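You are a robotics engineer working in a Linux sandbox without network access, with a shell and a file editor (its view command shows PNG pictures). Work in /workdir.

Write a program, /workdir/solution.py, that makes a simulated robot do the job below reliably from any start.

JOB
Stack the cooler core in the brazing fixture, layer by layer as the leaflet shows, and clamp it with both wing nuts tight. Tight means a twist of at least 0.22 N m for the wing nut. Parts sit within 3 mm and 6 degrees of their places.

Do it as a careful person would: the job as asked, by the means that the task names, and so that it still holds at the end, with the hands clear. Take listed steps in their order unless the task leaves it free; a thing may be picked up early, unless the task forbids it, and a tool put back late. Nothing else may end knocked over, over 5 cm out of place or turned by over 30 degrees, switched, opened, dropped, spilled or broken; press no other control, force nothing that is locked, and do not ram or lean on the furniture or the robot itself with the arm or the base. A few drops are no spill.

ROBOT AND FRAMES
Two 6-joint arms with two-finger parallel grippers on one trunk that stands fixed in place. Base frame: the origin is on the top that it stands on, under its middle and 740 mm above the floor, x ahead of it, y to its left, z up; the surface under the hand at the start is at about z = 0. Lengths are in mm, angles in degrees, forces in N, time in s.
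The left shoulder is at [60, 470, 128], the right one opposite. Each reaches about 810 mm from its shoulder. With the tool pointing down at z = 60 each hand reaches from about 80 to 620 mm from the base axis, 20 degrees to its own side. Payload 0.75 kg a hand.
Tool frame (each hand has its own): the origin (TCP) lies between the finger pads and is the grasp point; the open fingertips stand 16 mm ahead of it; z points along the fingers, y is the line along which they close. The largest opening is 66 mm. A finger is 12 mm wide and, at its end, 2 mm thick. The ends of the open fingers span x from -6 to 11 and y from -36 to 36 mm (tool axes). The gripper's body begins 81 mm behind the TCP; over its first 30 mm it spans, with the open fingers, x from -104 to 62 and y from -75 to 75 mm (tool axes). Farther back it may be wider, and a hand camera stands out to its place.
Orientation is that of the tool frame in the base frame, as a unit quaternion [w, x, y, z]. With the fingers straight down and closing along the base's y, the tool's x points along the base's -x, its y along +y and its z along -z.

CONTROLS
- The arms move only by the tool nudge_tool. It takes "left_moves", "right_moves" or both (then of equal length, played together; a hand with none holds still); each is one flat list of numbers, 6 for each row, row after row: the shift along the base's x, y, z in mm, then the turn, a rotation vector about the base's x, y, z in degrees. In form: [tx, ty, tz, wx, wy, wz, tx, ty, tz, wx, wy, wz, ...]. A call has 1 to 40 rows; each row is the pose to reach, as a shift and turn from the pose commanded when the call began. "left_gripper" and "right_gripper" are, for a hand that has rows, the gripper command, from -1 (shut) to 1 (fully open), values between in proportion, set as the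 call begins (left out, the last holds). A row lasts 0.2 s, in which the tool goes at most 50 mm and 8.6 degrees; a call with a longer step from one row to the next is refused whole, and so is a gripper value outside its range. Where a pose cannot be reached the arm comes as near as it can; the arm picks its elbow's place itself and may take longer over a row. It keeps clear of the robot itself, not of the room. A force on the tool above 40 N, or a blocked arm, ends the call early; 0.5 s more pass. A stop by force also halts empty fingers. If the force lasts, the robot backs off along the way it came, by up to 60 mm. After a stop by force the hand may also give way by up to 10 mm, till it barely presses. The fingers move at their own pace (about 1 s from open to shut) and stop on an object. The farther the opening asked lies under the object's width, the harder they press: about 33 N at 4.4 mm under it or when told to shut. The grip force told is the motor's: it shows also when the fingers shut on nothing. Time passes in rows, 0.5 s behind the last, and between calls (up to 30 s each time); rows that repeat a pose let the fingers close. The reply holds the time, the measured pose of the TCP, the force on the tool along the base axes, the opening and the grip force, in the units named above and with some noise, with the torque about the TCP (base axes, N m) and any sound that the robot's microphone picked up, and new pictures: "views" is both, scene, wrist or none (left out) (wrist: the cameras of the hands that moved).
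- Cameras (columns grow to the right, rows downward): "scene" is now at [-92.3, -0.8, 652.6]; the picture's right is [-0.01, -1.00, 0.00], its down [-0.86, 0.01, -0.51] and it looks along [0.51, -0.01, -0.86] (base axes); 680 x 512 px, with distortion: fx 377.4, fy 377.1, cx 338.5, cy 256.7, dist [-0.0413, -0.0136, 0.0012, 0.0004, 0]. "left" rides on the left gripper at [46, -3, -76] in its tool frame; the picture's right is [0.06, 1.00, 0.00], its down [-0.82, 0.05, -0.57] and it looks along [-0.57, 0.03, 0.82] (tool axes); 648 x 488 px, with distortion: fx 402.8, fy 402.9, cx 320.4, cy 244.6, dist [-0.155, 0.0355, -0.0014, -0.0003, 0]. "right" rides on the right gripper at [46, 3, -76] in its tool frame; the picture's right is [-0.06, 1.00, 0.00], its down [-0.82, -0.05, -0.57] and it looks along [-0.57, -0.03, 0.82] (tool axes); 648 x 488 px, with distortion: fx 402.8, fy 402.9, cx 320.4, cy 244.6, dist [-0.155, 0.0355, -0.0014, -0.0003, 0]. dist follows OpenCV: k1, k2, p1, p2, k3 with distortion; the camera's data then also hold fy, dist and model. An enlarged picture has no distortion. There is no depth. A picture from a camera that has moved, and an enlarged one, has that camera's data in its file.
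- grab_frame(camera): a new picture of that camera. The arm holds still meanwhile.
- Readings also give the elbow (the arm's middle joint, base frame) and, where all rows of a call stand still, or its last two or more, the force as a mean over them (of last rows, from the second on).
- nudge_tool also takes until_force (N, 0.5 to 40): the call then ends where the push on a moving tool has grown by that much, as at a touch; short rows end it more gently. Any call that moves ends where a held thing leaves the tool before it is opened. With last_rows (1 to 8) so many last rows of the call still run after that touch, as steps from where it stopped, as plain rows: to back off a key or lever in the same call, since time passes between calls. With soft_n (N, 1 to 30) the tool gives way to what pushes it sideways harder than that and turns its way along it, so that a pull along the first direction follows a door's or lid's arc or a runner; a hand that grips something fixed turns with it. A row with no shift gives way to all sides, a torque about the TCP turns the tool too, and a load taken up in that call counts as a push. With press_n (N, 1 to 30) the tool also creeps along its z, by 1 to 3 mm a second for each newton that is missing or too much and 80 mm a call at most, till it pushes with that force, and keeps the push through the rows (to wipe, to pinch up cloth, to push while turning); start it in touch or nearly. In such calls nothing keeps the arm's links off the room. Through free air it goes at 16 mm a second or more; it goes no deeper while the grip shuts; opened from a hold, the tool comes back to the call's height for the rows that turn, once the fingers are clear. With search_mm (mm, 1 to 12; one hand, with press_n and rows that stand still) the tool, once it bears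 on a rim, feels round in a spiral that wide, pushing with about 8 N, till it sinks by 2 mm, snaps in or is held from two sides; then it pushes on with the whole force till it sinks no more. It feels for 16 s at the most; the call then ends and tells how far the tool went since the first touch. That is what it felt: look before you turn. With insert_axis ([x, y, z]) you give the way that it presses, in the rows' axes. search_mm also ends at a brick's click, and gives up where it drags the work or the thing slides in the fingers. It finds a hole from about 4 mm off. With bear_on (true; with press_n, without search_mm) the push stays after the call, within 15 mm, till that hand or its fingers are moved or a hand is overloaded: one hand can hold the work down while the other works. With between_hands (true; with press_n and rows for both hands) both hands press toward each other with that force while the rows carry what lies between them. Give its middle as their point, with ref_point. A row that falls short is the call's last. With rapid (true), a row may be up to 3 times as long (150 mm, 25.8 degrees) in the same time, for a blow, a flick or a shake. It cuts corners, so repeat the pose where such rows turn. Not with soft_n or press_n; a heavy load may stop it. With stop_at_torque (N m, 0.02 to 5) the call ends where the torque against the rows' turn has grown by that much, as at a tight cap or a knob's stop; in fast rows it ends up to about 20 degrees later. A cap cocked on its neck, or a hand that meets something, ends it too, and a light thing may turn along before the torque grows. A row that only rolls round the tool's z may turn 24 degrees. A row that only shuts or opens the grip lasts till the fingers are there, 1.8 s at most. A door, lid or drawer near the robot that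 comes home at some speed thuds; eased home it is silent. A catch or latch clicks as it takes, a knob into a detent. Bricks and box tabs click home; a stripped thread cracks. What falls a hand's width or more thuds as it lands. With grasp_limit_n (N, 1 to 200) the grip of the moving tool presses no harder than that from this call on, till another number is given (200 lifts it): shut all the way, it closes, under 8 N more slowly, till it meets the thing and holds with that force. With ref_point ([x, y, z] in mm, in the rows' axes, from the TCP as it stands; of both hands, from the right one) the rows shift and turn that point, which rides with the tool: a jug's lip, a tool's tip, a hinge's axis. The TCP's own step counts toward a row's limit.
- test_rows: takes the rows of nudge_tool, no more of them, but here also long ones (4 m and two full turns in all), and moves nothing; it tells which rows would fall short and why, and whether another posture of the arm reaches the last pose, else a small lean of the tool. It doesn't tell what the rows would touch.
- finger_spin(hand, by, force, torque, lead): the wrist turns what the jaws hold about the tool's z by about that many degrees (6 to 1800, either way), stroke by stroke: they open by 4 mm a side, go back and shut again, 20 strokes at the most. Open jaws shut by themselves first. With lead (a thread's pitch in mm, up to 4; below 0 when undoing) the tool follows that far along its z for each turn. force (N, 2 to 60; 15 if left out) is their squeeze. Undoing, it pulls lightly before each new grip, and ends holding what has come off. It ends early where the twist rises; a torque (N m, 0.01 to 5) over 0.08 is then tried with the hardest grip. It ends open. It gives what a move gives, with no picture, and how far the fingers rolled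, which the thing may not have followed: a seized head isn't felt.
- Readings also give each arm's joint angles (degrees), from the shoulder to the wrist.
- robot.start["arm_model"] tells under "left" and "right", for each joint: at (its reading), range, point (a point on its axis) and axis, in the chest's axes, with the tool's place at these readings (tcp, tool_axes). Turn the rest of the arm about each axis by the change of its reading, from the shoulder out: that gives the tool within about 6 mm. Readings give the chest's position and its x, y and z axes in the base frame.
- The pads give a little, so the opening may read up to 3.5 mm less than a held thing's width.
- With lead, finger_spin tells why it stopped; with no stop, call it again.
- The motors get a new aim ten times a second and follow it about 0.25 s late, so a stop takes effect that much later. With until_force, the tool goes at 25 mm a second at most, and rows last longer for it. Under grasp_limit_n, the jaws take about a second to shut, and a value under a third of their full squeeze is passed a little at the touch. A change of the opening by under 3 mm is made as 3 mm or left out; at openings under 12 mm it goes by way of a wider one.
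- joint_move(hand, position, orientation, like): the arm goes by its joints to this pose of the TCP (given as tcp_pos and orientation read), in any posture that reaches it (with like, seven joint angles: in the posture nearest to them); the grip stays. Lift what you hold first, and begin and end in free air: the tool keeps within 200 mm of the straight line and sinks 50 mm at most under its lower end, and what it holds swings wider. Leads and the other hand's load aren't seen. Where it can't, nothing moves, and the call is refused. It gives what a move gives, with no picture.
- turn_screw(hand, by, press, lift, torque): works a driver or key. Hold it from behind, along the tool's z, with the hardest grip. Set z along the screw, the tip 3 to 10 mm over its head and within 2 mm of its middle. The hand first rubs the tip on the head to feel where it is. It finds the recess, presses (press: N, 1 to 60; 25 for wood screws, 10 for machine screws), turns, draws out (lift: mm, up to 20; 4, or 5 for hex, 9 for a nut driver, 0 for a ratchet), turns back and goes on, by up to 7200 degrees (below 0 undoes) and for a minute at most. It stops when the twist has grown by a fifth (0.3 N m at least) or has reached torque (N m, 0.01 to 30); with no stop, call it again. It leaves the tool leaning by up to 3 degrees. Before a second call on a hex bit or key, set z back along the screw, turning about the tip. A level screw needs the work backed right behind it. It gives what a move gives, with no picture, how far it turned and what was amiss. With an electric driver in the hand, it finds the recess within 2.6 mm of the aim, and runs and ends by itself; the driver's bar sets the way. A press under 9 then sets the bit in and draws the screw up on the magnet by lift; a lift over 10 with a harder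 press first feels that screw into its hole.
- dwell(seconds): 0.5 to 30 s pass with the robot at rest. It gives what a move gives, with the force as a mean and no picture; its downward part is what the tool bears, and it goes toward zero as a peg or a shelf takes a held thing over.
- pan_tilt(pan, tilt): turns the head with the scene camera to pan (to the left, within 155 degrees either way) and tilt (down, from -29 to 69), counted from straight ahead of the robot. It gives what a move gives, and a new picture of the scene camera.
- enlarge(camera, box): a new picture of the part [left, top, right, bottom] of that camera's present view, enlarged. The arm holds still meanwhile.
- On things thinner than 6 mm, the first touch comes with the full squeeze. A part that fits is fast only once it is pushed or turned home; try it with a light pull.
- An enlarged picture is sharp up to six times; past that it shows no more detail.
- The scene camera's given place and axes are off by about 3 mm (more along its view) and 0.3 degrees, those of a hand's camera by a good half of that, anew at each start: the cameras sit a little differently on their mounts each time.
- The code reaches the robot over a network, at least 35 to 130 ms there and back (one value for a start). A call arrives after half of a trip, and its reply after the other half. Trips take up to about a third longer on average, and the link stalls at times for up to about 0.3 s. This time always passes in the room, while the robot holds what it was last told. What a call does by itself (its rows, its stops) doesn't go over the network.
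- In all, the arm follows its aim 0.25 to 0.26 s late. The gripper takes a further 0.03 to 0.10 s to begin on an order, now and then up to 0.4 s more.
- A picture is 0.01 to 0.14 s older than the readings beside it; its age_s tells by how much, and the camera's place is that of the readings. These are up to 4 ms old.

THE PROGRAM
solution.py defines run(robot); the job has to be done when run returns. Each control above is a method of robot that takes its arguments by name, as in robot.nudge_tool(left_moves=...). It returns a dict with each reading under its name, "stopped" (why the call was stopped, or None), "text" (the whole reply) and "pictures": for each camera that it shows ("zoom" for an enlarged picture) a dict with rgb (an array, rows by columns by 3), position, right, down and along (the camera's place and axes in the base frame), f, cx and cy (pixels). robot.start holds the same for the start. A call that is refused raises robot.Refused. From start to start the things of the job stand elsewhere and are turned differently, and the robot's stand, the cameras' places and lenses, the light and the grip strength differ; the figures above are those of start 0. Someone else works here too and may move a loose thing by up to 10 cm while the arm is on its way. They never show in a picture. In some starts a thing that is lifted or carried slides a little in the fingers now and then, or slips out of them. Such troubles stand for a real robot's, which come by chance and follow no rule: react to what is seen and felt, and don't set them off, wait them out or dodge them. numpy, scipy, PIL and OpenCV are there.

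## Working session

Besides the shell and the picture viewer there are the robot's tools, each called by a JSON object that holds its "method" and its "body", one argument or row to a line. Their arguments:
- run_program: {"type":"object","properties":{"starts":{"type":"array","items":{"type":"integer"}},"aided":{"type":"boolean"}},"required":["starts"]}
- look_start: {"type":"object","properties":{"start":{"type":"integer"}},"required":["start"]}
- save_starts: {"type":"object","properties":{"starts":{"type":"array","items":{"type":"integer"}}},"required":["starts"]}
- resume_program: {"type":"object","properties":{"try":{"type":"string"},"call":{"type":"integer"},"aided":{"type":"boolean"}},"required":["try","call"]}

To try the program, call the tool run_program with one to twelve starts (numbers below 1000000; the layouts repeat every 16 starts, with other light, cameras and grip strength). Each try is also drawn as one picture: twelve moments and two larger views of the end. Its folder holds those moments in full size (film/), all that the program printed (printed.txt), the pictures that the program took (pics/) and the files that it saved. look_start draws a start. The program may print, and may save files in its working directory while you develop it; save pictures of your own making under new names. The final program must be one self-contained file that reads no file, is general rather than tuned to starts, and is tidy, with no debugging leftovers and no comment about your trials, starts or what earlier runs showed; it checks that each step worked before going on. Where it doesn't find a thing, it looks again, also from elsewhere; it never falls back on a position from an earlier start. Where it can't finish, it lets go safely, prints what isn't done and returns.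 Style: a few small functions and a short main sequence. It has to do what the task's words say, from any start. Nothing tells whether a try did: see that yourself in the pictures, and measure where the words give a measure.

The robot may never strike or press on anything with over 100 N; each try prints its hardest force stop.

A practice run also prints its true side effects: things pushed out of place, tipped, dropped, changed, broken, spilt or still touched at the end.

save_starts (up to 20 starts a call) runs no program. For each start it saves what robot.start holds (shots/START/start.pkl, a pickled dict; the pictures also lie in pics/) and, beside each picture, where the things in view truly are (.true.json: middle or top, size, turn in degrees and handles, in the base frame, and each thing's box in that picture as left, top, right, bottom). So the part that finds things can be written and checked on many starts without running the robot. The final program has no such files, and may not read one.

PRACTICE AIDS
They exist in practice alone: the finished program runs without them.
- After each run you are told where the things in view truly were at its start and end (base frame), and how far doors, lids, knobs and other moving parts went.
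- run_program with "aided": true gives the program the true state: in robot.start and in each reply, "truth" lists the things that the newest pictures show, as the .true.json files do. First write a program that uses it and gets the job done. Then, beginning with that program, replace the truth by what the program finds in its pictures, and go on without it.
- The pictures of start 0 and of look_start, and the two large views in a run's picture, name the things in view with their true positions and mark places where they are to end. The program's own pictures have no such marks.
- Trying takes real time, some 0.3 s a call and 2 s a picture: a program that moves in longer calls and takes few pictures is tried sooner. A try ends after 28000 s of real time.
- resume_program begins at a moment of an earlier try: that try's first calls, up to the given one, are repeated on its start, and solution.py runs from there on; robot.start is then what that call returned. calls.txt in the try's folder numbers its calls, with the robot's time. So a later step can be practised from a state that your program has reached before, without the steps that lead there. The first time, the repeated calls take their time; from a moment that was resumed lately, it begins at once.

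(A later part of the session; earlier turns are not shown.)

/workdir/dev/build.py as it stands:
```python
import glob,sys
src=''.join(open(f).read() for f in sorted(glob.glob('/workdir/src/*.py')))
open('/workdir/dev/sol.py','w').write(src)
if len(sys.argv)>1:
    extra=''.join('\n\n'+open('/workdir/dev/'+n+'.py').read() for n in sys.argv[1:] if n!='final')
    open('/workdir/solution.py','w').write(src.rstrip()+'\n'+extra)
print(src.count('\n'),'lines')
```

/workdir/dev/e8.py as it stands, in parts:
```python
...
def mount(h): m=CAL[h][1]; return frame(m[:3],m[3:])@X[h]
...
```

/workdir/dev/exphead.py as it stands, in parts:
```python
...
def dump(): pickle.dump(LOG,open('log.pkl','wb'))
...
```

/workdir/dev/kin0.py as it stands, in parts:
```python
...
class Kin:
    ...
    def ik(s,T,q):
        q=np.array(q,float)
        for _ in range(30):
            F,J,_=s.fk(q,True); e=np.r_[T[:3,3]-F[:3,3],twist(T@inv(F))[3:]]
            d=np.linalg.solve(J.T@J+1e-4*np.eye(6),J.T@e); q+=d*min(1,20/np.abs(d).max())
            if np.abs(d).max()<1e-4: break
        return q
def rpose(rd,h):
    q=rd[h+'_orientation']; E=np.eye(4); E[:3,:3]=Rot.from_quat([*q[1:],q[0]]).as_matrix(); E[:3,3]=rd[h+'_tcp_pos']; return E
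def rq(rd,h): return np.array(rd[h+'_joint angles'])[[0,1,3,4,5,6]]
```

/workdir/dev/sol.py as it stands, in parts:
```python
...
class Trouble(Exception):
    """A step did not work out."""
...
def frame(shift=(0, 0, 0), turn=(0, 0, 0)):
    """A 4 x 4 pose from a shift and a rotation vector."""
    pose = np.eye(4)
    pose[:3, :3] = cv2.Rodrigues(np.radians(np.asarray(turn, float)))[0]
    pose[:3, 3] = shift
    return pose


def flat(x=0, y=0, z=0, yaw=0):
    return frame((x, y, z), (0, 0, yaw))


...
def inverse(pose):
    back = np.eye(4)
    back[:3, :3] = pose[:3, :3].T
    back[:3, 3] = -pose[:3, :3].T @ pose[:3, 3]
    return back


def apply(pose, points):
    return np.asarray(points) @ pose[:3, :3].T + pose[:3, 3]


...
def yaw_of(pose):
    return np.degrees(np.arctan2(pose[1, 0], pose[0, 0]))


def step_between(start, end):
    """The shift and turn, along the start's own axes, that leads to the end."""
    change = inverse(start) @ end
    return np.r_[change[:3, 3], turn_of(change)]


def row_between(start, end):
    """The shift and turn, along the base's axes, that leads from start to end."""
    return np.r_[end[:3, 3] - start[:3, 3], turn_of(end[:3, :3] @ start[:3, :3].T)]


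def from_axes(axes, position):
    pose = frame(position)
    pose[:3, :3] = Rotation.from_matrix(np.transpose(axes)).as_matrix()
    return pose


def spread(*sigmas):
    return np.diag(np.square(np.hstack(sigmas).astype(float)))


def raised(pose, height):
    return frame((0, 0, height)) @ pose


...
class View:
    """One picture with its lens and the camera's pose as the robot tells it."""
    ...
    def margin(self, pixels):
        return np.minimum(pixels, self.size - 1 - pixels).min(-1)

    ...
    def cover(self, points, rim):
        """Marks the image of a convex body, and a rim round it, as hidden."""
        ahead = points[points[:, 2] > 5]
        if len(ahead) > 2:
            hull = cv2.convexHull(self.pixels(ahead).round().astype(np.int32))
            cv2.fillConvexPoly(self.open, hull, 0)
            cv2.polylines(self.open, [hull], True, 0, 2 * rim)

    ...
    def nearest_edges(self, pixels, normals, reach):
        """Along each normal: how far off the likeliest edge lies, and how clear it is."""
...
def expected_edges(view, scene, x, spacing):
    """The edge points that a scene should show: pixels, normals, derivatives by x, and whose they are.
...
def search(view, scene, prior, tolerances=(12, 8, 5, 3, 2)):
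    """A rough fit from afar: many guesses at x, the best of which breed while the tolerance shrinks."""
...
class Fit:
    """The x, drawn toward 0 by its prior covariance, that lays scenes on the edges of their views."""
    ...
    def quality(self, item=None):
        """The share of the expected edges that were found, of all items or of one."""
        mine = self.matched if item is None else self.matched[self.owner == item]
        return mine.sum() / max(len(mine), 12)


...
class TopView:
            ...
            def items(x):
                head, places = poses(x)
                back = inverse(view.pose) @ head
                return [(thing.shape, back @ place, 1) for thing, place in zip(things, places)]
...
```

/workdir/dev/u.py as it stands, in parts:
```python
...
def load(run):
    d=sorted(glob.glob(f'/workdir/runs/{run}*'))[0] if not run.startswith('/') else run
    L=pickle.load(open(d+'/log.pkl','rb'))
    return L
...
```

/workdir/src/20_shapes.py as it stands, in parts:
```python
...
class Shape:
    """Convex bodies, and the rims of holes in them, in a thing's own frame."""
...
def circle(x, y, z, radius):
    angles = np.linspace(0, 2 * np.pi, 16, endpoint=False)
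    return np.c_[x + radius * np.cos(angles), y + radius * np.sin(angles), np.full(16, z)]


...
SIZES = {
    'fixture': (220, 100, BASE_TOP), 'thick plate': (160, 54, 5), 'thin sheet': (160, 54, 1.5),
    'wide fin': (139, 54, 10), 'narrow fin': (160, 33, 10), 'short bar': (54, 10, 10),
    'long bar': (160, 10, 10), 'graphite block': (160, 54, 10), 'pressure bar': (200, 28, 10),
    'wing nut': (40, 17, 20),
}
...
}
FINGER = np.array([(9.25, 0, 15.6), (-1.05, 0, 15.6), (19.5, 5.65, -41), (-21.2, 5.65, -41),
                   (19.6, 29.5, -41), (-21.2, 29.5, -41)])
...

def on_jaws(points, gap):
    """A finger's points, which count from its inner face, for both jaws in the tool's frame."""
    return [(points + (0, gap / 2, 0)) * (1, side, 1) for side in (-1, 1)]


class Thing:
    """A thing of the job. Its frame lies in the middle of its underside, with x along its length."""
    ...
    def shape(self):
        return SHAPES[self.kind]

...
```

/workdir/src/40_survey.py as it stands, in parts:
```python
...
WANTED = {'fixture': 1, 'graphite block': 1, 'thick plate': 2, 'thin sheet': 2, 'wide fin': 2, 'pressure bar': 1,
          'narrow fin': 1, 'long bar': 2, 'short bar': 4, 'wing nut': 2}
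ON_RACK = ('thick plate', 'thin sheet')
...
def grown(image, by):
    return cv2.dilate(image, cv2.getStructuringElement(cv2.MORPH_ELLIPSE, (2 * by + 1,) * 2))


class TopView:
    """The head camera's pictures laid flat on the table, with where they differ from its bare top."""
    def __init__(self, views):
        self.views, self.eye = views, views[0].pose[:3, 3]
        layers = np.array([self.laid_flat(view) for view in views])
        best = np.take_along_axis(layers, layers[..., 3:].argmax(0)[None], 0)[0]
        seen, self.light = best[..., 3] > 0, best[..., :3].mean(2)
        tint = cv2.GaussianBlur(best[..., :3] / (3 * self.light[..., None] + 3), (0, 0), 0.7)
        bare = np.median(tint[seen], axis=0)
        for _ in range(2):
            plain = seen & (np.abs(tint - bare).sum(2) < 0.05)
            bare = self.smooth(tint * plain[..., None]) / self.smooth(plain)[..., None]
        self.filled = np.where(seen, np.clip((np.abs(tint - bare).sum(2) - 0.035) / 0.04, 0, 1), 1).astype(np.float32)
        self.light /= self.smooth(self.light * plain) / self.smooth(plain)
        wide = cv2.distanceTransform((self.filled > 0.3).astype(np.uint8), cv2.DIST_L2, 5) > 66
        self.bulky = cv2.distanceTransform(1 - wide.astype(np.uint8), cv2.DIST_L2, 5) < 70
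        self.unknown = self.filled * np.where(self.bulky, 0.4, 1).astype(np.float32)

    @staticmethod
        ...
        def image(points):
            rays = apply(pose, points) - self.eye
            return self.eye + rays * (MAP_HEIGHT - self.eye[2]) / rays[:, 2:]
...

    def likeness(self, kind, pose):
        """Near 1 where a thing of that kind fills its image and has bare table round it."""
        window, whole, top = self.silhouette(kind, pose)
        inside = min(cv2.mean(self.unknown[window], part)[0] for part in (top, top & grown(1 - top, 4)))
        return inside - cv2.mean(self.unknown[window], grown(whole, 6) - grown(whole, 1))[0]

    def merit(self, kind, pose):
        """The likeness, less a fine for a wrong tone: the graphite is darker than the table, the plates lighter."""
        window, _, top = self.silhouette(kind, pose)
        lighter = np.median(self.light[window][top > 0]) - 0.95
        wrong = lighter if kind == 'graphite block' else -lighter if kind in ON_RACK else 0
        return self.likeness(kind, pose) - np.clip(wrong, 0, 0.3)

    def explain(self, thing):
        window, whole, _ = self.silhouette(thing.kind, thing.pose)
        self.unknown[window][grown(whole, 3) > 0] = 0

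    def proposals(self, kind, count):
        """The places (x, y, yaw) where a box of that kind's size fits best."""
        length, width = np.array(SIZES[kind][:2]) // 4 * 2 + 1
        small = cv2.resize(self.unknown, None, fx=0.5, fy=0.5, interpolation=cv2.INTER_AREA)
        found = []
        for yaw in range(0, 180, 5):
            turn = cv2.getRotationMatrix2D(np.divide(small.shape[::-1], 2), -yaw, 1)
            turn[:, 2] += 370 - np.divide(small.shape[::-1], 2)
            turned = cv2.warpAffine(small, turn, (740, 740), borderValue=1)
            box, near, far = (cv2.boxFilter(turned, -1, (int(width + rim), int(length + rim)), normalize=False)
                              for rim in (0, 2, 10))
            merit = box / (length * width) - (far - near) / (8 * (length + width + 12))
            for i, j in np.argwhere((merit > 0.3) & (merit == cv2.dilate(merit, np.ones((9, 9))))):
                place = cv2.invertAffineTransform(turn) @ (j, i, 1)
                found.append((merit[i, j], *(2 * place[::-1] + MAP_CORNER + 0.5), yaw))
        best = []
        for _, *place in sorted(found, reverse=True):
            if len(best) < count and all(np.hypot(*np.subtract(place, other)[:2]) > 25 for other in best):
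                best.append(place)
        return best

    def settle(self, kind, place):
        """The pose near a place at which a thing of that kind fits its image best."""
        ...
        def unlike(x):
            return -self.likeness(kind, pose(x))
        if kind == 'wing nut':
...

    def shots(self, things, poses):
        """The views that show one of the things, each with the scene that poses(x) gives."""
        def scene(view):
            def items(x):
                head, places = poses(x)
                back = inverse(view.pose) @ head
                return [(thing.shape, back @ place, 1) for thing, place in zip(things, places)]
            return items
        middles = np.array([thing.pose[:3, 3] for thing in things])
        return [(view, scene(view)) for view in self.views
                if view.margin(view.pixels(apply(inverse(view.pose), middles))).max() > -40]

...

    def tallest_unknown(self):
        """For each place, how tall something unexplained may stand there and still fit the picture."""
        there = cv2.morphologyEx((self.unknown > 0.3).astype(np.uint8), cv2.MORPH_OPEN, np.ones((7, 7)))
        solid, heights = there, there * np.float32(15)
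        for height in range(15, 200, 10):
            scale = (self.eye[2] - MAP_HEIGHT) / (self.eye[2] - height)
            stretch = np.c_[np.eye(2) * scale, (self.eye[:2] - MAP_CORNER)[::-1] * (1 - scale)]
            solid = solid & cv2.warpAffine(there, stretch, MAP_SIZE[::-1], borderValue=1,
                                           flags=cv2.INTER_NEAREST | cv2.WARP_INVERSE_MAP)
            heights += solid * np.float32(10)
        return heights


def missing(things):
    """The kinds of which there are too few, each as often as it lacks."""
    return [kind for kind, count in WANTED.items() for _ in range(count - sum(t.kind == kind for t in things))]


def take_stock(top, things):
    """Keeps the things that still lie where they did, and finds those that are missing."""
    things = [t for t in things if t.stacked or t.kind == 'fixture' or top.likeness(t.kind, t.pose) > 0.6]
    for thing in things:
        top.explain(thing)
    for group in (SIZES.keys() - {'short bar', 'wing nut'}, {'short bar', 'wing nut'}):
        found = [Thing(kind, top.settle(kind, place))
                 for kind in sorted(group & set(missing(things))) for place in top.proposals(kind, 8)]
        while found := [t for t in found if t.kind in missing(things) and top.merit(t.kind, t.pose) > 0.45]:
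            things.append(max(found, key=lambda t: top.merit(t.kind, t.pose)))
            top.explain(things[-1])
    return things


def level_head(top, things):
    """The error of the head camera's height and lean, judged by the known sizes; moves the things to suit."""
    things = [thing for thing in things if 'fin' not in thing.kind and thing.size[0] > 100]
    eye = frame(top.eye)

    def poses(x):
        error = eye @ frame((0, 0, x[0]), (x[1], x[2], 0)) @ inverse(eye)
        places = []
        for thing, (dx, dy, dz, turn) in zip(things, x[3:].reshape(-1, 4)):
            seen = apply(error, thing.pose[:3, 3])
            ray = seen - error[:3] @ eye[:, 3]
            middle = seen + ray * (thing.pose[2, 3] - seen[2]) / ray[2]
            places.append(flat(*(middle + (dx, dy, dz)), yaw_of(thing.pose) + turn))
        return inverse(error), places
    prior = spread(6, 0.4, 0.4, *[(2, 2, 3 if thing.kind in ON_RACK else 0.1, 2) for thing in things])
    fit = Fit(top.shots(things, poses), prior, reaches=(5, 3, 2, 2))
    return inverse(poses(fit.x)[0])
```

```bash
cd /workdir/dev && cat > t7.py <<'EOF'
from u import *
from kin0 import *
L=load('003'); st=L[0][2]
print({k:v for k,v in L[3][2].items() if k.startswith('left') or k in('time','stopped')})
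print(L[3][2]['text'][:600])
K={h:Kin(st['arm_model'][h],np.array(st['chest position'])) for h in ('left','right')}
rows=[]
for i,(n,k,r,c) in enumerate(L):
    if n in('nudge_tool','dwell','joint_move') and 'left' in c:
        h='left'; q=K[h].ik(rpose(r,h),rq(r,h)); C=np.eye(4); C[:3,:3]=c[h][1]; C[:3,3]=c[h][0]; qc=K[h].ik(C,q)
        rows.append((i,n,r['time'],q,qc,C[:3,3],np.array(r['left_tcp_pos']),rq(r,h),'left_moves' in k or k.get('hand')=='left' or n=='dwell'))
prev=None
for i,n,t,q,qc,cp,p,qr,mine in rows:
    if mine and prev is not None and np.abs(qc-prev[1]).max()<8: print(i,n[:5],'%.1f'%t,'dcmd',(qc-prev[1]),'dq',(q-prev[0]),'lag',q-qc)
    prev=(q,qc)
EOF
python3 t7.py | cut -c1-700 | head -70
```

```text
{'stopped': None, 'time': 5.6, 'left_tcp_pos': [251.6, 520.4, 256.0], 'left_orientation': [-0.01, -0.001, 1.0, -0.003], 'left_wrist_force': [4.4, 0.6, 1.8], 'left_torque': [-0.02, 0.14, 0.02], 'left_finger_gap': 66.0, 'left_grasp_force': 0.1, 'left_joint angles': [-14.7, -29.4, 0.0, 112.3, 0.0, 98.4, -14.7], 'left_elbow': [-32.0, 446.0, 418.9]}
time: 5.6
left_tcp_pos: [251.6, 520.4, 256.0]
left_orientation: [-0.01, -0.001, 1.0, -0.003]
left_wrist_force: [4.4, 0.6, 1.8]
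left_torque: [-0.02, 0.14, 0.02]
left_finger_gap: 66.0
left_grasp_force: 0.1
left_joint angles: [-14.7, -29.4, 0.0, 112.3, 0.0, 98.4, -14.7]
left_elbow: [-32.0, 446.0, 418.9]
right_tcp_pos: [251.9, -519.6, 256.6]
right_orientation: [-0.011, 0.0, 1.0, 0.004]
right_wrist_force: [5.1, -0.2, 2.7]
right_torque: [0.12, 0.13, -0.05]
right_finger_gap: 66.0
right_grasp_force: 0.0
right_joint angles: [-14.5, -29.3, 0.0, 112.1, 0.0, 98.6, -14.6]
right_elbow: [-32.0, -446.0, 418.9
83 nudge 112.4 dcmd [-0.11  0.09 -0.13 -0.    0.05 -0.11] dq [ 0.    0.12 -0.27 -0.    0.16 -0.16] lag [-0.08  0.26  0.5   0.03  0.07  0.08]
84 nudge 113.2 dcmd [-0.11  0.09 -0.14 -0.    0.05 -0.11] dq [ 0.01  0.27 -0.29  0.04  0.13 -0.07] lag [0.05 0.44 0.35 0.07 0.16 0.12]
85 nudge 114.1 dcmd [-0.11  0.09 -0.14 -0.    0.05 -0.11] dq [-0.01 -0.   -0.06 -0.    0.06 -0.09] lag [0.15 0.35 0.42 0.07 0.17 0.14]
86 nudge 114.9 dcmd [-0.11  0.09 -0.14 -0.    0.05 -0.11] dq [-0.09  0.1  -0.08 -0.   -0.02 -0.08] lag [0.18 0.36 0.48 0.07 0.1  0.17]
87 nudge 115.8 dcmd [-0.11  0.09 -0.14 -0.    0.05 -0.11] dq [-0.23  0.11 -0.05 -0.   -0.06 -0.23] lag [ 0.07  0.38  0.57  0.06 -0.01  0.06]
88 nudge 116.6 dcmd [-0.11  0.09 -0.14 -0.    0.05 -0.11] dq [-0.05  0.09 -0.24 -0.    0.14 -0.05] lag [0.13 0.38 0.47 0.06 0.09 0.12]
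89 nudge 117.5 dcmd [-0.11  0.09 -0.14 -0.    0.05 -0.11] dq [-0.06  0.12 -0.26 -0.    0.14 -0.06] lag [0.19 0.41 0.35 0.06 0.19 0.18]
90 nudge 118.3 dcmd [-0.11  0.09 -0.14 -0.    0.05 -0.11] dq [-0.15  0.06 -0.07 -0.    0.01 -0.15] lag [0.15 0.38 0.42 0.06 0.15 0.14]
91 nudge 119.1 dcmd [ 0.11 -0.09  0.14 -0.   -0.05  0.11] dq [-0.01  0.01 -0.01 -0.    0.   -0.01] lag [0.02 0.48 0.26 0.06 0.2  0.01]
92 nudge 120.0 dcmd [ 0.11 -0.09  0.14  0.   -0.05  0.11] dq [-0.01  0.01 -0.01 -0.    0.   -0.01] lag [-0.1   0.58  0.11  0.06  0.25 -0.11]
93 nudge 120.8 dcmd [ 0.11 -0.09  0.14  0.   -0.05  0.11] dq [ 0.07  0.01  0.    0.   -0.01  0.07] lag [-0.14  0.68 -0.03  0.06  0.29 -0.15]
94 nudge 121.7 dcmd [ 0.11 -0.09  0.14  0.   -0.05  0.11] dq [ 0.01 -0.01  0.03  0.   -0.02  0.01] lag [-0.24  0.77 -0.13  0.06  0.31 -0.25]
95 nudge 122.6 dcmd [ 0.11 -0.09  0.14  0.   -0.05  0.11] dq [0.15 0.03 0.07 0.04 0.01 0.14] lag [-0.21  0.89 -0.2   0.1   0.36 -0.22]
96 nudge 123.4 dcmd [ 0.11 -0.09  0.14  0.   -0.05  0.11] dq [ 0.1  -0.07  0.29  0.04 -0.11  0.09] lag [-0.23  0.9  -0.05  0.14  0.3  -0.25]
97 nudge 124.3 dcmd [ 0.11 -0.09  0.14  0.   -0.05  0.11] dq [ 0.12  0.05  0.06 -0.07  0.03  0.13] lag [-0.22  1.04 -0.12  0.07  0.38 -0.23]
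98 nudge 125.1 dcmd [ 0.11 -0.09  0.13  0.   -0.05  0.11] dq [ 0.16  0.    0.15 -0.07 -0.01  0.17] lag [-0.17  1.13 -0.1  -0.    0.42 -0.17]
99 nudge 126.0 dcmd [ 0.11 -0.09  0.13  0.   -0.04  0.11] dq [ 0.13  0.02  0.02  0.   -0.03  0.13] lag [-0.15  1.24 -0.22 -0.    0.43 -0.15]
100 nudge 126.9 dcmd [ 0.11 -0.09  0.13  0.   -0.04  0.11] dq [ 0.09 -0.1   0.27  0.04 -0.06  0.09] lag [-0.18  1.23 -0.08  0.04  0.41 -0.18]
101 nudge 127.7 dcmd [ 0.12 -0.09  0.13  0.   -0.04  0.12] dq [ 0.07 -0.05  0.26  0.04 -0.1   0.07] lag [-0.22  1.26  0.04  0.08  0.36 -0.23]
102 nudge 128.5 dcmd [ 0.12 -0.09  0.13  0.   -0.04  0.12] dq [ 0.2   0.09  0.06 -0.06 -0.    0.37] lag [-0.13  1.44 -0.03  0.01  0.4   0.03]
103 nudge 129.4 dcmd [ 0.12 -0.09  0.13  0.   -0.04  0.12] dq [ 0.17 -0.04  0.19  0.   -0.15  0.  ] lag [-0.08  1.49  0.03  0.02  0.29 -0.08]
104 nudge 130.2 dcmd [ 0.12 -0.09  0.13  0.   -0.04  0.12] dq [ 0.01 -0.01  0.01  0.   -0.    0.01] lag [-0.19  1.57 -0.09  0.02  0.33 -0.19]
105 nudge 131.1 dcmd [ 0.12 -0.09  0.13  0.   -0.04  0.12] dq [ 0.09 -0.06  0.17  0.04 -0.    0.09] lag [-0.21  1.6  -0.05  0.06  0.37 -0.22]
106 nudge 132.0 dcmd [ 0.12 -0.09  0.13  0.   -0.04  0.12] dq [ 0.16  0.07  0.23 -0.07 -0.15  0.17] lag [-0.17  1.75  0.06 -0.01  0.26 -0.17]
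107 nudge 132.8 dcmd [-0.12  0.09 -0.13 -0.    0.04 -0.12] dq [ 0.  0. -0. -0.  0.  0.] lag [-0.05  1.66  0.18 -0.01  0.22 -0.05]
108 nudge 133.7 dcmd [-0.12  0.09 -0.13 -0.    0.04 -0.12] dq [ 0.01  0.01 -0.05  0.    0.04  0.01] lag [ 0.07  1.59  0.26 -0.01  0.22  0.07]
109 nudge 134.6 dcmd [-0.12  0.09 -0.13 -0.    0.04 -0.12] dq [-0.06 -0.03 -0.01 -0.    0.04 -0.06] lag [ 0.12  1.47  0.37 -0.01  0.22  0.13]
110 nudge 135.4 dcmd [-0.12  0.09 -0.13 -0.    0.04 -0.12] dq [-0.07 -0.08  0.08  0.07 -0.15 -0.08] lag [0.17 1.3  0.59 0.06 0.03 0.16]
111 nudge 136.2 dcmd [-0.12  0.09 -0.13 -0.    0.04 -0.12] dq [-0.16  0.06 -0.17 -0.01  0.11 -0.16] lag [0.13 1.28 0.55 0.05 0.1  0.12]
112 nudge 137.1 dcmd [-0.12  0.09 -0.13 -0.    0.04 -0.12] dq [-0.11  0.01 -0.04 -0.    0.03 -0.11] lag [0.14 1.2  0.64 0.05 0.08 0.13]
113 nudge 138.0 dcmd [-0.11  0.09 -0.13 -0.    0.04 -0.11] dq [-0.11 -0.05  0.03 -0.04 -0.09 -0.11] lag [ 0.14  1.07  0.8   0.01 -0.06  0.13]
114 nudge 138.8 dcmd [-0.11  0.09 -0.13 -0.    0.04 -0.11] dq [-0.1  -0.02 -0.2   0.03 -0.03 -0.1 ] lag [ 0.15  0.95  0.74  0.04 -0.13  0.15]
115 nudge 139.7 dcmd [-0.06 -0.18  0.27 -0.   -0.09 -0.06] dq [-0.14 -0.02 -0.07 -0.    0.09 -0.14] lag [0.07 1.11 0.4  0.04 0.05 0.06]
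116 nudge 140.6 dcmd [-0.06 -0.18  0.27 -0.   -0.09 -0.06] dq [-0.11  0.01  0.03 -0.   -0.04 -0.11] lag [0.01 1.3  0.16 0.03 0.1  0.01]
117 nudge 141.4 dcmd [-0.06 -0.18  0.26  0.   -0.09 -0.06] dq [-0.02  0.06 -0.07  0.04  0.12 -0.03] lag [ 0.05  1.53 -0.17  0.07  0.31  0.04]
118 nudge 142.3 dcmd [-0.06 -0.18  0.26 -0.   -0.09 -0.06] dq [-0.06 -0.06  0.25  0.03 -0.08 -0.06] lag [ 0.05  1.65 -0.18  0.1   0.31  0.03]
119 nudge 143.1 dcmd [-0.06 -0.18  0.26 -0.   -0.09 -0.06] dq [ 0.02  0.07 -0.07 -0.07  0.14  0.03] lag [ 0.13  1.89 -0.51  0.03  0.54  0.13]
120 nudge 144.0 dcmd [-0.06 -0.18  0.26 -0.   -0.09 -0.06] dq [-0.01 -0.11  0.51 -0.04 -0.14 -0.01] lag [ 0.18  1.96 -0.26 -0.01  0.48  0.18]
121 nudge 144.8 dcmd [-0.06 -0.17  0.26 -0.   -0.09 -0.06] dq [-0.1   0.03  0.33  0.07 -0.14 -0.11] lag [ 0.14  2.16 -0.19  0.06  0.43  0.13]
122 nudge 145.7 dcmd [-0.06 -0.17  0.26 -0.   -0.09 -0.06] dq [-0.05 -0.02  0.34 -0.04 -0.07 -0.05] lag [ 0.15  2.32 -0.11  0.02  0.44  0.14]
123 nudge 146.5 dcmd [ 0.06  0.17 -0.26  0.    0.09  0.06] dq [-0.01 -0.03  0.05 -0.   -0.02 -0.01] lag [0.08 2.11 0.2  0.02 0.33 0.07]
124 nudge 147.4 dcmd [ 0.06  0.17 -0.26  0.    0.09  0.06] dq [-0.   -0.01 -0.03 -0.    0.03 -0.  ] lag [0.02 1.92 0.44 0.02 0.28 0.01]
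125 nudge 148.3 dcmd [ 0.06  0.18 -0.26  0.    0.09  0.06] dq [-0.04 -0.08  0.08  0.07 -0.14 -0.05] lag [-0.08  1.67  0.78  0.09  0.05 -0.1 ]
126 nudge 149.1 dcmd [ 0.06  0.18 -0.26  0.    0.09  0.06] dq [ 0.07 -0.05 -0.19 -0.11 -0.09  0.08] lag [-0.07  1.45  0.85 -0.01 -0.12 -0.07]
127 nudge 150.0 dcmd [ 0.06  0.18 -0.26  0.    0.09  0.06] dq [-0.03  0.06 -0.43  0.04  0.11 -0.04] lag [-0.16  1.33  0.69  0.02 -0.1  -0.17]
128 nudge 150.8 dcmd [ 0.06  0.18 -0.26  0.    0.09  0.06] dq [ 0.   -0.02 -0.36  0.04  0.13 -0.01] lag [-0.22  1.13  0.59  0.06 -0.05 -0.23]
129 nudge 151.7 dcmd [ 0.06  0.18 -0.27  0.    0.09  0.06] dq [ 0.02 -0.01 -0.08  0.    0.09  0.02] lag [-0.26  0.95  0.77  0.06 -0.05 -0.27]
130 nudge 152.5 dcmd [ 0.06  0.18 -0.27  0.    0.09  0.06] dq [ 0.06  0.02 -0.22 -0.07 -0.01  0.07] lag [-0.26  0.79  0.81 -0.01 -0.15 -0.26]
131 nudge 153.4 dcmd [ 0.06  0.18 -0.27  0.    0.09  0.06] dq [ 0.06  0.04 -0.34 -0.03  0.19  0.06] lag [-0.26  0.65  0.74 -0.04 -0.05 -0.26]
132 nudge 154.2 dcmd [ 0.06  0.18 -0.27  0.    0.09  0.06] dq [ 0.03  0.01 -0.54  0.15  0.24  0.01] lag [-0.29  0.48  0.47  0.11  0.1  -0.3 ]
133 nudge 155.1 dcmd [ 0.06  0.18 -0.27  0.    0.09  0.06] dq [ 0.16  0.04  0.02  0.   -0.06  0.16] lag [-0.18  0.35  0.76  0.11 -0.05 -0.2 ]
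134 nudge 155.9 dcmd [ 0.06  0.18 -0.27  0.    0.09  0.06] dq [ 0.03  0.14 -0.35 -0.07 -0.01  0.04] lag [-0.2   0.3   0.68  0.04 -0.15 -0.21]
```

```bash
cd /workdir && python3 - <<'EOF'
p='src/20_shapes.py'; s=open(p).read()
a=s.index("FINGER = np.array"); b=s.index("def on_jaws")
s=s[:a]+'''TIP = np.array([4.1, 0, 15.6])
FINGER = np.array([(-1.05, 0, 15.6), (-21.2, 5.65, -41), (-1.05, 0.1, 15.6), (-21.2, 29.5, -41),
                   (9.25, 0, 15.6), (19.5, 5.65, -41), (9.25, 0.1, 15.6), (19.6, 29.5, -41)])
KNUCKLE = np.array(list(product((-24, 29), (5.6, 45), (-42, -62))))
HAND_CAMERA = np.array(list(product((34, 62), (-15, 15), (-68, -81))))
HAND_BODY = np.array(list(product((-104, 62), (-75, 75), (-81, -160))))


'''+s[b:]
open(p,'w').write(s)
p='src/40_survey.py'; s=open(p).read()
a=s.index("def missing(things)")
s=s[:a]+'''def missing(things):
    """The kinds of which there are too few, each as often as it lacks."""
    return [kind for kind, count in WANTED.items() for _ in range(count - sum(t.kind == kind for t in things))]


def take_stock(top, things):
    """Keeps the things that still lie where they did, and finds those that are missing."""
    things = [t for t in things if t.stacked or t.kind == 'fixture' or top.likeness(t.kind, t.pose) > 0.6]
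    for thing in things:
        top.explain(thing)
    for group in (SIZES.keys() - {'short bar', 'wing nut'}, {'short bar', 'wing nut'}):
        found = [Thing(kind, top.settle(kind, place))
                 for kind in sorted(group & set(missing(things))) for place in top.proposals(kind)]
        while found := [t for t in found if t.kind in missing(things) and top.merit(t.kind, t.pose) > 0.45]:
            best = max(found, key=lambda t: top.merit(t.kind, t.pose))
            found.remove(best)
            if top.merit(best.kind, best.pose) + sharpen(top.views, best) > 1.25:
                things.append(best)
                top.explain(best)
    return things


def head_shots(views, things, poses):
    """The views that show one of the things, each with its scene; poses(x) gives the map's and the things'."""
    def scene(view):
        def items(x):
            world, places = poses(x)
            back = inverse(view.pose) @ world
            return [(thing.shape, back @ place, 1) for thing, place in zip(things, places)]
        return items
    middles = np.array([thing.pose[:3, 3] for thing in things])
    return [(view, scene(view)) for view in views
            if view.margin(view.pixels(apply(inverse(view.pose), middles))).max() > -40]


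def sharpen(views, thing):
    """Shifts and turns a thing on its support till its edges fit; gives the share of them that was found."""
    def pose(x):
        return thing.pose @ flat(x[0], x[1], 0, x[2])
    shots = head_shots(views, [thing], lambda x: (np.eye(4), [pose(x)]))
    if not shots:
        return 0
    fit = Fit(shots, spread(2, 2, 3), reaches=(3, 2, 2))
    thing.pose = pose(fit.x)
    return fit.quality()


class Head:
    """The scene camera. It keeps one aim, so that all its pictures share one error."""

    TILES = [(left, top, left + 240, top + 181) for top in (108, 282) for left in (10, 220, 430)]

    def __init__(self, robot):
        self.robot, self.correction = robot, np.eye(4)
        self.whole = View(robot.pan_tilt(pan=0, tilt=58)['pictures']['scene'])

    def enlarged(self, box):
        view = View(self.robot.enlarge(camera='scene', box=[int(edge) for edge in box])['pictures']['zoom'])
        view.pose = self.correction @ view.pose
        return view

    def tiles(self):
        return [self.enlarged(box) for box in self.TILES]

    def close_up(self, points):
        pixels = self.whole.pixels(apply(inverse(self.correction @ self.whole.pose), points))
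        half = self.whole.size * max((np.ptp(pixels, axis=0) / self.whole.size).max() + 0.02, 1 / 6) / 2
        middle = np.clip((pixels.min(0) + pixels.max(0)) / 2, half, self.whole.size - half)
        return self.enlarged([*(middle - half), *(middle + half)])

    def level(self, views, things):
        """Corrects the camera's height and lean, and the views', so that the big things have their known sizes."""
        things = [thing for thing in things if 'fin' not in thing.kind and thing.size[0] > 100]
        eye = views[0].pose[:3, 3]

        def poses(x):
            error = frame(eye) @ frame((0, 0, x[0]), (x[1], x[2], 0)) @ frame(-eye)
            places = []
            for thing, (dx, dy, dz, turn) in zip(things, x[3:].reshape(-1, 4)):
                seen, ray = apply(error, thing.pose[:3, 3]), error[:3, :3] @ (thing.pose[:3, 3] - eye)
                middle = seen + ray * (thing.pose[2, 3] + dz - seen[2]) / ray[2]
                places.append(flat(*(middle + (dx, dy, 0)), yaw_of(thing.pose) + turn))
            return inverse(error), places
        prior = spread(6, 0.4, 0.4, *[(2, 2, 3 if thing.kind in ON_RACK else 0.1, 2) for thing in things])
        self.correction = inverse(poses(Fit(head_shots(views, things, poses), prior).x)[0])
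        for view in views:
            view.pose = self.correction @ view.pose

    def sort_plates(self, top, things):
        """Tells the thick plates from the thin sheets by the side faces that a close-up shows."""
        plates, choices = [t for t in things if t.kind in ON_RACK and not t.stacked], []
        for plate in plates:
            view = self.close_up(apply(plate.pose, plate.shape.points))
            place = (*plate.pose[:2, 3], yaw_of(plate.pose))
            thick, thin = (Thing(kind, top.settle(kind, place)) for kind in ON_RACK)
            choices.append((sharpen([view], thin) - sharpen([view], thick), thick, thin))
        kinds = sorted(plate.kind for plate in plates)
        for kind, k in zip(kinds, np.argsort([choice[0] for choice in choices])):
            plates[k].kind, plates[k].pose = kind, choices[k][1 + ON_RACK.index(kind)].pose

'''
a=s.index("    def shots(self"); b=s.index("    def tallest_unknown")
s=s[:a]+s[b:]
s=s.replace("def proposals(self, kind, count):","def proposals(self, kind):").replace("len(best) < count and","len(best) < 14 and")
s=s.replace("""        self.unknown = self.filled * np.where(self.bulky, 0.4, 1).astype(np.float32)
""","""        self.filled[bulky] *= 0.4
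        self.unknown = self.filled.copy()
""").replace("self.bulky = cv2","bulky = cv2")
s=s.replace("def likeness(self, kind, pose):","def likeness(self, kind, pose, filled=None):").replace("""        inside = min(cv2.mean(self.unknown[window], part)[0] for part in (top, top & grown(1 - top, 4)))
        return inside - cv2.mean(self.unknown[window], grown(whole, 6) - grown(whole, 1))[0]""","""        filled = (self.unknown if filled is None else filled)[window]
        inside = min(cv2.mean(filled, part)[0] for part in (top, top & grown(1 - top, 4)))
        return inside - cv2.mean(filled, grown(whole, 6) - grown(whole, 1))[0]""").replace("return -self.likeness(kind, pose(x))","return -self.likeness(kind, pose(x), self.filled)")
open(p,'w').write(s)
EOF
cat > src/50_arm.py <<'EOF'

# ---------------------------------------------------------------- the arms

DOWN = frame(turn=(0, 180, 0))
JOINTS = [0, 1, 3, 4, 5, 6]
WAIST, SHOULDER, ELBOW, ROLL, PITCH, SPIN = range(6)
FULL_GAP = 66.0


def pointing_down(x, y, z, yaw=0, lean=0):
    return flat(x, y, z, yaw) @ DOWN @ frame(turn=(0, lean, 0))


class Chain:
    """An arm's links, as its model tells them."""

    def __init__(self, model, chest):
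        self.zero, self.limits, self.axes = (np.array(model[key])[JOINTS] for key in ('at', 'range', 'axis'))
        self.axes /= np.linalg.norm(self.axes, axis=1, keepdims=True)
        self.pivots = np.array(model['point'])[JOINTS] + chest
        self.tool = from_axes(model['tool_axes'], np.add(model['tcp'], chest))

    def motion(self, joints):
        """The tool's pose, and its shift and turn along the base's axes for a degree of each joint."""
        pose, axes, pivots = np.eye(4), [], []
        for axis, pivot, angle in zip(self.axes, self.pivots, joints - self.zero):
            axes.append(pose[:3, :3] @ axis)
            pivots.append(apply(pose, pivot))
            link = frame(turn=axis * angle)
            link[:3, 3] = pivot - link[:3, :3] @ pivot
            pose = pose @ link
        pose = pose @ self.tool
        return pose, np.c_[np.radians(np.cross(axes, pose[:3, 3] - pivots)), axes].T

    def pose(self, joints):
        return self.motion(joints)[0]

    def solve(self, pose, joints=None):
        """The joints for a pose, next to the given ones or else with the elbow up; None if out of reach."""
        if joints is None:
            bearing = pose[:3, 3] - self.pivots[WAIST]
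            joints = np.array([np.degrees(np.arctan2(bearing[1], bearing[0])) * self.axes[WAIST, 2], 10, 80, 0, 80, 0])
            start = self.pose(joints)
            joints[SPIN] = step_between(start, pose)[5] * np.sign(self.axes[SPIN] @ self.tool[:3, 2])
        for _ in range(25):
            now, slopes = self.motion(joints)
            step = np.linalg.solve(slopes.T @ slopes + 1e-4 * np.eye(6), slopes.T @ row_between(now, pose))
            joints = joints + step * min(1, 25 / (np.abs(step).max() + 1e-9))
            if np.abs(step).max() < 1e-3:
                return joints
        return None


class Arm:
    """One arm with its gripper and camera. Its poses are the true ones, in the head camera's map.

    The errors of its readings are six joint offsets, a shift of its foot and six of the camera's mount.
    A joint rests anywhere between two lags behind its aim, and moves only once the aim has passed one.
    """

    def __init__(self, robot, hand):
        self.robot, self.hand, self.side = robot, hand, 1 if hand == 'left' else -1
        self.chain = Chain(robot.start['arm_model'][hand], robot.start['chest position'])
        self.errors, self.doubt = np.zeros(15), spread(1.5, 1.5, 1.5, 2.5, 2.5, 2, [3] * 3, [1.5] * 3, [0.2] * 3)
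        self.lags = np.array([(-0.2, 0.2), (0.4, 1.6), (-0.1, 0.7), (-0.15, 0.15), (-0.2, 0.3), (-0.2, 0.2)])
        self.heading, self.held, self.grip = np.ones(6), None, None
        self.read(robot.start)
        self.aim = self.joints
        self.mount = inverse(self.chain.tool) @ View(robot.start['pictures'][hand]).pose

    def read(self, reply):
        self.reply, self.gap = reply, reply[f'{self.hand}_finger_gap']
        told = frame(reply[f'{self.hand}_tcp_pos'])
        told[:3, :3] = Rotation.from_quat(np.roll(reply[f'{self.hand}_orientation'], -1)).as_matrix()
        joints = np.array(reply[f'{self.hand}_joint angles'])[JOINTS]
        pose, slopes = self.chain.motion(joints)
        self.joints = joints + np.linalg.solve(slopes.T @ slopes + np.eye(6), slopes.T @ row_between(pose, told))

    def pose_at(self, joints, errors=None):
        errors = self.errors if errors is None else errors
        return frame(errors[6:9]) @ self.chain.pose(joints + errors[:6])

    @property
    def pose(self):
        return self.pose_at(self.joints)

    def joints_for(self, pose, near=None):
        """The readings at which the tool truly has that pose; None if it can't, with room to spare."""
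        joints = self.chain.solve(frame(-self.errors[6:9]) @ pose, None if near is None else near + self.errors[:6])
        if joints is None:
            return None
        joints -= self.errors[:6]
        if near is None:
            joints[SPIN] = (joints[SPIN] + 180) % 360 - 180
        room = np.minimum(joints - self.chain.limits[:, 0], self.chain.limits[:, 1] - joints)
        return joints if (room > (6 if near is None else 1)).all() else None

    def need(self, pose, near=None):
        joints = self.joints_for(pose, near)
        if joints is None:
            raise Trouble(f'the {self.hand} arm does not reach {pose[:3, 3].round()}')
        return joints

    # ------------------------------------------------------------ moving

    def send(self, aims, **options):
        """Plays a list of joint aims, one row each. Gives why the robot stopped, or None."""
        for first in range(0, len(aims), 20):
            start, part = self.chain.pose(self.aim), aims[first:first + 20]
            rows = np.concatenate([row_between(start, self.chain.pose(aim)) for aim in part])
            self.read(self.robot.nudge_tool(**{f'{self.hand}_moves': rows.tolist()}, **options))
            self.aim = part[-1]
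            if stopped := self.reply['stopped']:
                self.jump(self.joints)
                return stopped
        return None

    def jump(self, joints):
        """Goes by the joints to an aim that is told outright, so that the aim is known again."""
        pose = self.chain.pose(joints)
        self.read(self.robot.joint_move(
            hand=self.hand, position=pose[:3, 3].tolist(), like=np.insert(joints, 2, 0).tolist(),
            orientation=np.roll(Rotation.from_matrix(pose[:3, :3]).as_quat(), 1).tolist()))
        self.aim = joints

    def follow(self, path, moving=None, **options):
        """Leads the joints along a path of readings, taking up their lags, and learns those from the outcome."""
        before, lag = self.joints, self.joints - self.aim
        turns = np.diff(np.vstack([before, path]), axis=0)
        moving = np.abs(path[-1] - before) > 0.05 if moving is None else moving
        self.heading = np.where(moving, np.sign(turns[-2:].sum(0)), self.heading)
        edge = np.arange(6), (self.heading < 0).astype(int)
        wanted = np.where(moving, self.lags[edge], lag + turns.sum(0))
        shares = np.minimum(np.arange(1, len(path) + 1) / np.ceil(len(path) / 3), 1)
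        stopped = self.send([joints - lag - (wanted - lag) * share for joints, share in zip(path, shares)], **options)
        if stopped:
            raise Trouble(f'the {self.hand} arm was stopped: {stopped}')
        return moving, edge

    def learn(self, moving, edge):
        self.lags[edge] = np.where(moving, self.joints - self.aim, self.lags[edge])
        self.lags[:, 0], self.lags[:, 1] = np.minimum(self.lags[:, 0], self.joints - self.aim), \
            np.maximum(self.lags[:, 1], self.joints - self.aim)

    def line(self, goal, pace):
        """The joints along a straight line to a pose, eased at both ends, with rows of up to pace mm."""
        start, row = self.pose, row_between(self.pose, goal)
        count = int(np.ceil(1.57 * max(np.linalg.norm(row[:3]) / pace, np.linalg.norm(row[3:]) / 7)))
        path = [self.joints]
        for share in eased(count):
            pose = frame(turn=row[3:] * share) @ start
            pose[:3, 3] = start[:3, 3] + row[:3] * share
            path.append(self.need(pose, path[-1]))
        return path[1:]

    def glide(self, goal, pace=25, **options):
        self.learn(*self.follow(self.line(goal, pace), **options))

    def swing(self, start, end):
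        """The joints on the way between two postures, never lower than the line between the tool's heights."""
        ends = self.pose_at(start), self.pose_at(end)
        poses = [self.pose_at(start + (end - start) * share) for share in np.linspace(0, 1, 9)]
        rows = np.array([row_between(a, b) for a, b in zip(poses, poses[1:])])
        size = max(np.linalg.norm(rows[:, :3], axis=1).max() / 40, np.linalg.norm(rows[:, 3:], axis=1).max() / 7)
        path = []
        for share in eased(int(np.ceil(1.57 * 8 * size))):
            joints = start + (end - start) * share
            pose = self.pose_at(joints)
            lack = ends[0][2, 3] * (1 - share) + ends[1][2, 3] * share - pose[2, 3]
            higher = self.joints_for(raised(pose, lack), joints) if lack > 0.1 else None
            path.append(joints if higher is None else higher)
        return path

    def travel(self, goal, **options):
        self.learn(*self.follow(self.swing(self.joints, self.need(goal)), **options))

    def trim(self, goal, rounds=5, height=0.6):
        """Nudges those joints that bring the fingertips nearer to their goal in spite of sticking."""
        weights = np.array([1, 1, height, 0.5, 0.5, 1])
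        for _ in range(rounds):
            error = row_between(self.pose @ frame(TIP), goal @ frame(TIP)) * weights
            slopes = self.chain.motion(self.joints + self.errors[:6])[1]
            slopes[:3] += np.radians(np.cross(slopes[3:].T, self.pose[:3, :3] @ TIP)).T
            slopes *= weights[:, None]
            best = (error @ error - 0.04, None, None)
            for moving in np.array(list(product((False, True), repeat=6)))[1:]:
                step = np.zeros(6)
                step[moving] = np.linalg.lstsq(slopes[:, moving], error, rcond=None)[0]
                scatter = moving * (0.03 + 0.08 * np.ptp(self.lags, axis=1) * (step * self.heading < 0))
                cost = np.sum((slopes @ step - error) ** 2) + np.sum((slopes * scatter) ** 2)
                best = min(best, (cost, step, moving), key=lambda choice: choice[0])
            if best[1] is None:
                break
            self.learn(*self.follow([self.joints + best[1]], best[2]))

    def reach(self, goal, pace=25, **options):
        self.glide(goal, pace, **options)
        self.trim(goal)

    def set_gap(self, gap, **options):
        self.send([self.aim] * 2, **self.jaws(gap), **options)

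    def jaws(self, gap):
        return {f'{self.hand}_gripper': float(np.clip(2 * gap / FULL_GAP - 1, -1, 1))}

    def park(self):
        self.travel(pointing_down(230, 520 * self.side, 260))

    # ------------------------------------------------------------ seeing

    def camera(self, errors=None):
        """The hand camera's pose in the tool's frame."""
        errors = self.errors if errors is None else errors
        return frame(errors[9:12], errors[12:]) @ self.mount

    def picture(self):
        """A picture from the hand with the fingers masked; the readings are renewed from its place."""
        view = View(self.robot.grab_frame(camera=self.hand)['pictures'][self.hand])
        self.joints = self.chain.solve(view.pose @ inverse(self.mount), self.joints)
        for body in on_jaws(FINGER, self.gap) + on_jaws(KNUCKLE, self.gap):
            view.cover(apply(inverse(self.camera()), body), 5)
        view.pose = self.pose @ self.camera()
        return view

    def find_mount(self, picture):
        """Measures how the camera sits on the gripper from where the fingertips show."""
        fingers = Shape(*on_jaws(FINGER, self.gap))

        def scene(x):
            return [(fingers, inverse(self.camera(np.r_[np.zeros(9), x])), 1)]
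        view, prior = View(picture), self.doubt[9:, 9:]
        view.open[250:] = 0
        fit = Fit([(view, scene)], prior, search(view, scene, prior, (8, 5, 3)))
        if fit.quality() > 0.5:
            self.errors[9:], self.doubt[9:, 9:] = fit.x, fit.covariance + spread([0.15] * 3, [0.02] * 3)
        return fit.quality() > 0.5

    def take_bearings(self, things):
        """Compares a picture with the map and corrects the errors by it. Tells whether they matched."""
        view = self.picture()
        back = inverse(view.pose)
        slopes = np.array([step_between(view.pose, self.pose_at(self.joints, errors) @ self.camera(errors)) / 0.01
                           for errors in self.errors + np.eye(15) / 100]).T
        prior = slopes @ self.doubt @ slopes.T + spread([0.4] * 3, [0.08] * 3)
        marks = [(t.shape, back @ t.pose, 0 if 'fin' in t.kind else 1) for t in things]

        def scene(x):
            undo = inverse(frame(x[:3], x[3:]))
            return [(shape, undo @ pose, weight) for shape, pose, weight in marks]
        fit = Fit([(view, scene)], prior, search(view, scene, prior))
        if fit.quality() > 0.6:
            gain = self.doubt @ slopes.T @ np.linalg.inv(prior)
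            self.errors = self.errors + gain @ fit.x
            self.doubt = self.doubt - gain @ (prior - fit.covariance) @ gain.T
        return fit.quality() > 0.6


def eased(count):
    """Shares of a way, from just past 0 to 1, that begin and end slowly."""
    return (1 - np.cos(np.linspace(0, np.pi, max(count, 1) + 1)[1:])) / 2

EOF
cat > dev/dbg.py <<'EOF'
import pickle as _pk, time as _tm, traceback as _tb
np.set_printoptions(precision=2,suppress=True,linewidth=200)
_LOG=[]; _N=[0]
def _strip(r):
    r=dict(r)
    if 'pictures' in r: r['pictures']={c:{k:(cv2.imencode('.png',v)[1] if k=='rgb' else v) for k,v in p.items()} for c,p in r['pictures'].items()}
    return r
class _Rec:
    def __init__(s,robot): s.r=robot; s.start=robot.start; s.Refused=robot.Refused; _LOG.append(('start',{},_strip(robot.start),{}))
    def __getattr__(s,n):
        def f(**k):
            try: r=getattr(s.r,n)(**k)
            except s.Refused as e: _LOG.append((n,k,{'refused':str(e)},{})); raise
            _LOG.append((n,k,_strip(r),{})); return r
        return f
def _draw(view,scene,x,spacing=6):
    im=view.image.copy(); im=np.clip(255*(im/255)**.7,0,255); im[view.open==0]*=(1,.8,.8); im=im.astype(np.uint8)
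    p,n,_,o=expected_edges(view,scene,x,spacing)
    if len(p):
        e,c=view.nearest_edges(p,n,2)
        for u,ee,cc in zip(p,e,c): cv2.circle(im,tuple(np.round(u*16).astype(int)),11,(0,255,0) if abs(ee)<1.2 and cc>.4 else (255,0,0),-1,cv2.LINE_AA,4)
    return im
_fit0=Fit.__init__
def _fit(self,shots,prior,*a,**k):
    _fit0(self,shots,prior,*a,**k)
    import sys; who=sys._getframe(1).f_code.co_name
    if who in('sharpen','level'): return
    _N[0]+=1
    print('  fit %d @%d %s q %s x'%(_N[0],len(_LOG)-1,who,' '.join('%.2f/%d'%(self.quality(i),(self.owner==i).sum()) for i in sorted(set(self.owner))[:3]) if who!='take_bearings' else '%.2f/%d'%(self.quality(),len(self.owner))),self.x)
    if not globals().get('_QUIET'): cv2.imwrite('fit%03d.jpg'%_N[0],np.hstack([cv2.resize(_draw(v,s,self.x),(648,488)) for v,s in shots])[:,:,::-1])
Fit.__init__=_fit
def _wrap(fn):
    def run(robot):
        t=_tm.time()
        try: fn(_Rec(robot))
        except Exception: print(_tb.format_exc())
        finally: _pk.dump(_LOG,open('log.pkl','wb')); print('calls',len(_LOG),'real %.0f s'%(_tm.time()-t))
    return run
EOF
cat > dev/x1.py <<'EOF'
def _exp(robot):
    arms=[Arm(robot,h) for h in ('left','right')]
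    for arm in arms:
        arm.find_mount(robot.start['pictures'][arm.hand])
        arm.jump(arm.need(pointing_down(230,520*arm.side,260)))
    head=Head(robot); views=head.tiles(); head.level(views,take_stock(TopView(views),[])); top=TopView(views); things=take_stock(top,[]); print('missing',missing(things))
    head.sort_plates(top,things); print([t.kind[:5] for t in sorted(things,key=lambda t:t.pose[0,3]) if t.kind in ON_RACK])
    F=[t for t in things if t.kind=='fixture'][0]; print('fixture',F.pose[:3,3],yaw_of(F.pose)); fx,fy=F.pose[:2,3]
    _pk.dump([(t.kind,t.pose) for t in things],open('things.pkl','wb'))
    for arm in arms:
        s=arm.side
        for x,y,z,yaw,lean in [(fx,fy+s*130,230,-90*s,0),(fx+140,s*200,200,0,0),(fx+30,s*330,180,-90*s,-15),(fx,fy+s*50,150,-90*s,10),(fx+120,s*170,160,-150*s,0),(fx+200,s*300,160,-40*s,15)]:
            g=pointing_down(x,y,z,yaw,lean)
            if arm.joints_for(g) is None: print('no',g[:3,3]); continue
            arm.travel(g); arm.take_bearings(things)
        print(arm.hand,arm.errors,'\n',np.sqrt(np.diag(arm.doubt)))
        g=pointing_down(fx-120,s*130,130); arm.travel(g)
        for z in (120,90,70,60,90,130):
            g=pointing_down(fx-120,s*130,z); arm.glide(g); e0=row_between(g,arm.pose); n=len(_LOG); arm.trim(g); print(z,e0,row_between(g,arm.pose),len(_LOG)-n)
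        print(arm.lags.T)
        arm.park()
run=_wrap(_exp)
EOF
cd dev && python3 build.py dbg x1
```

```text
851 lines
```

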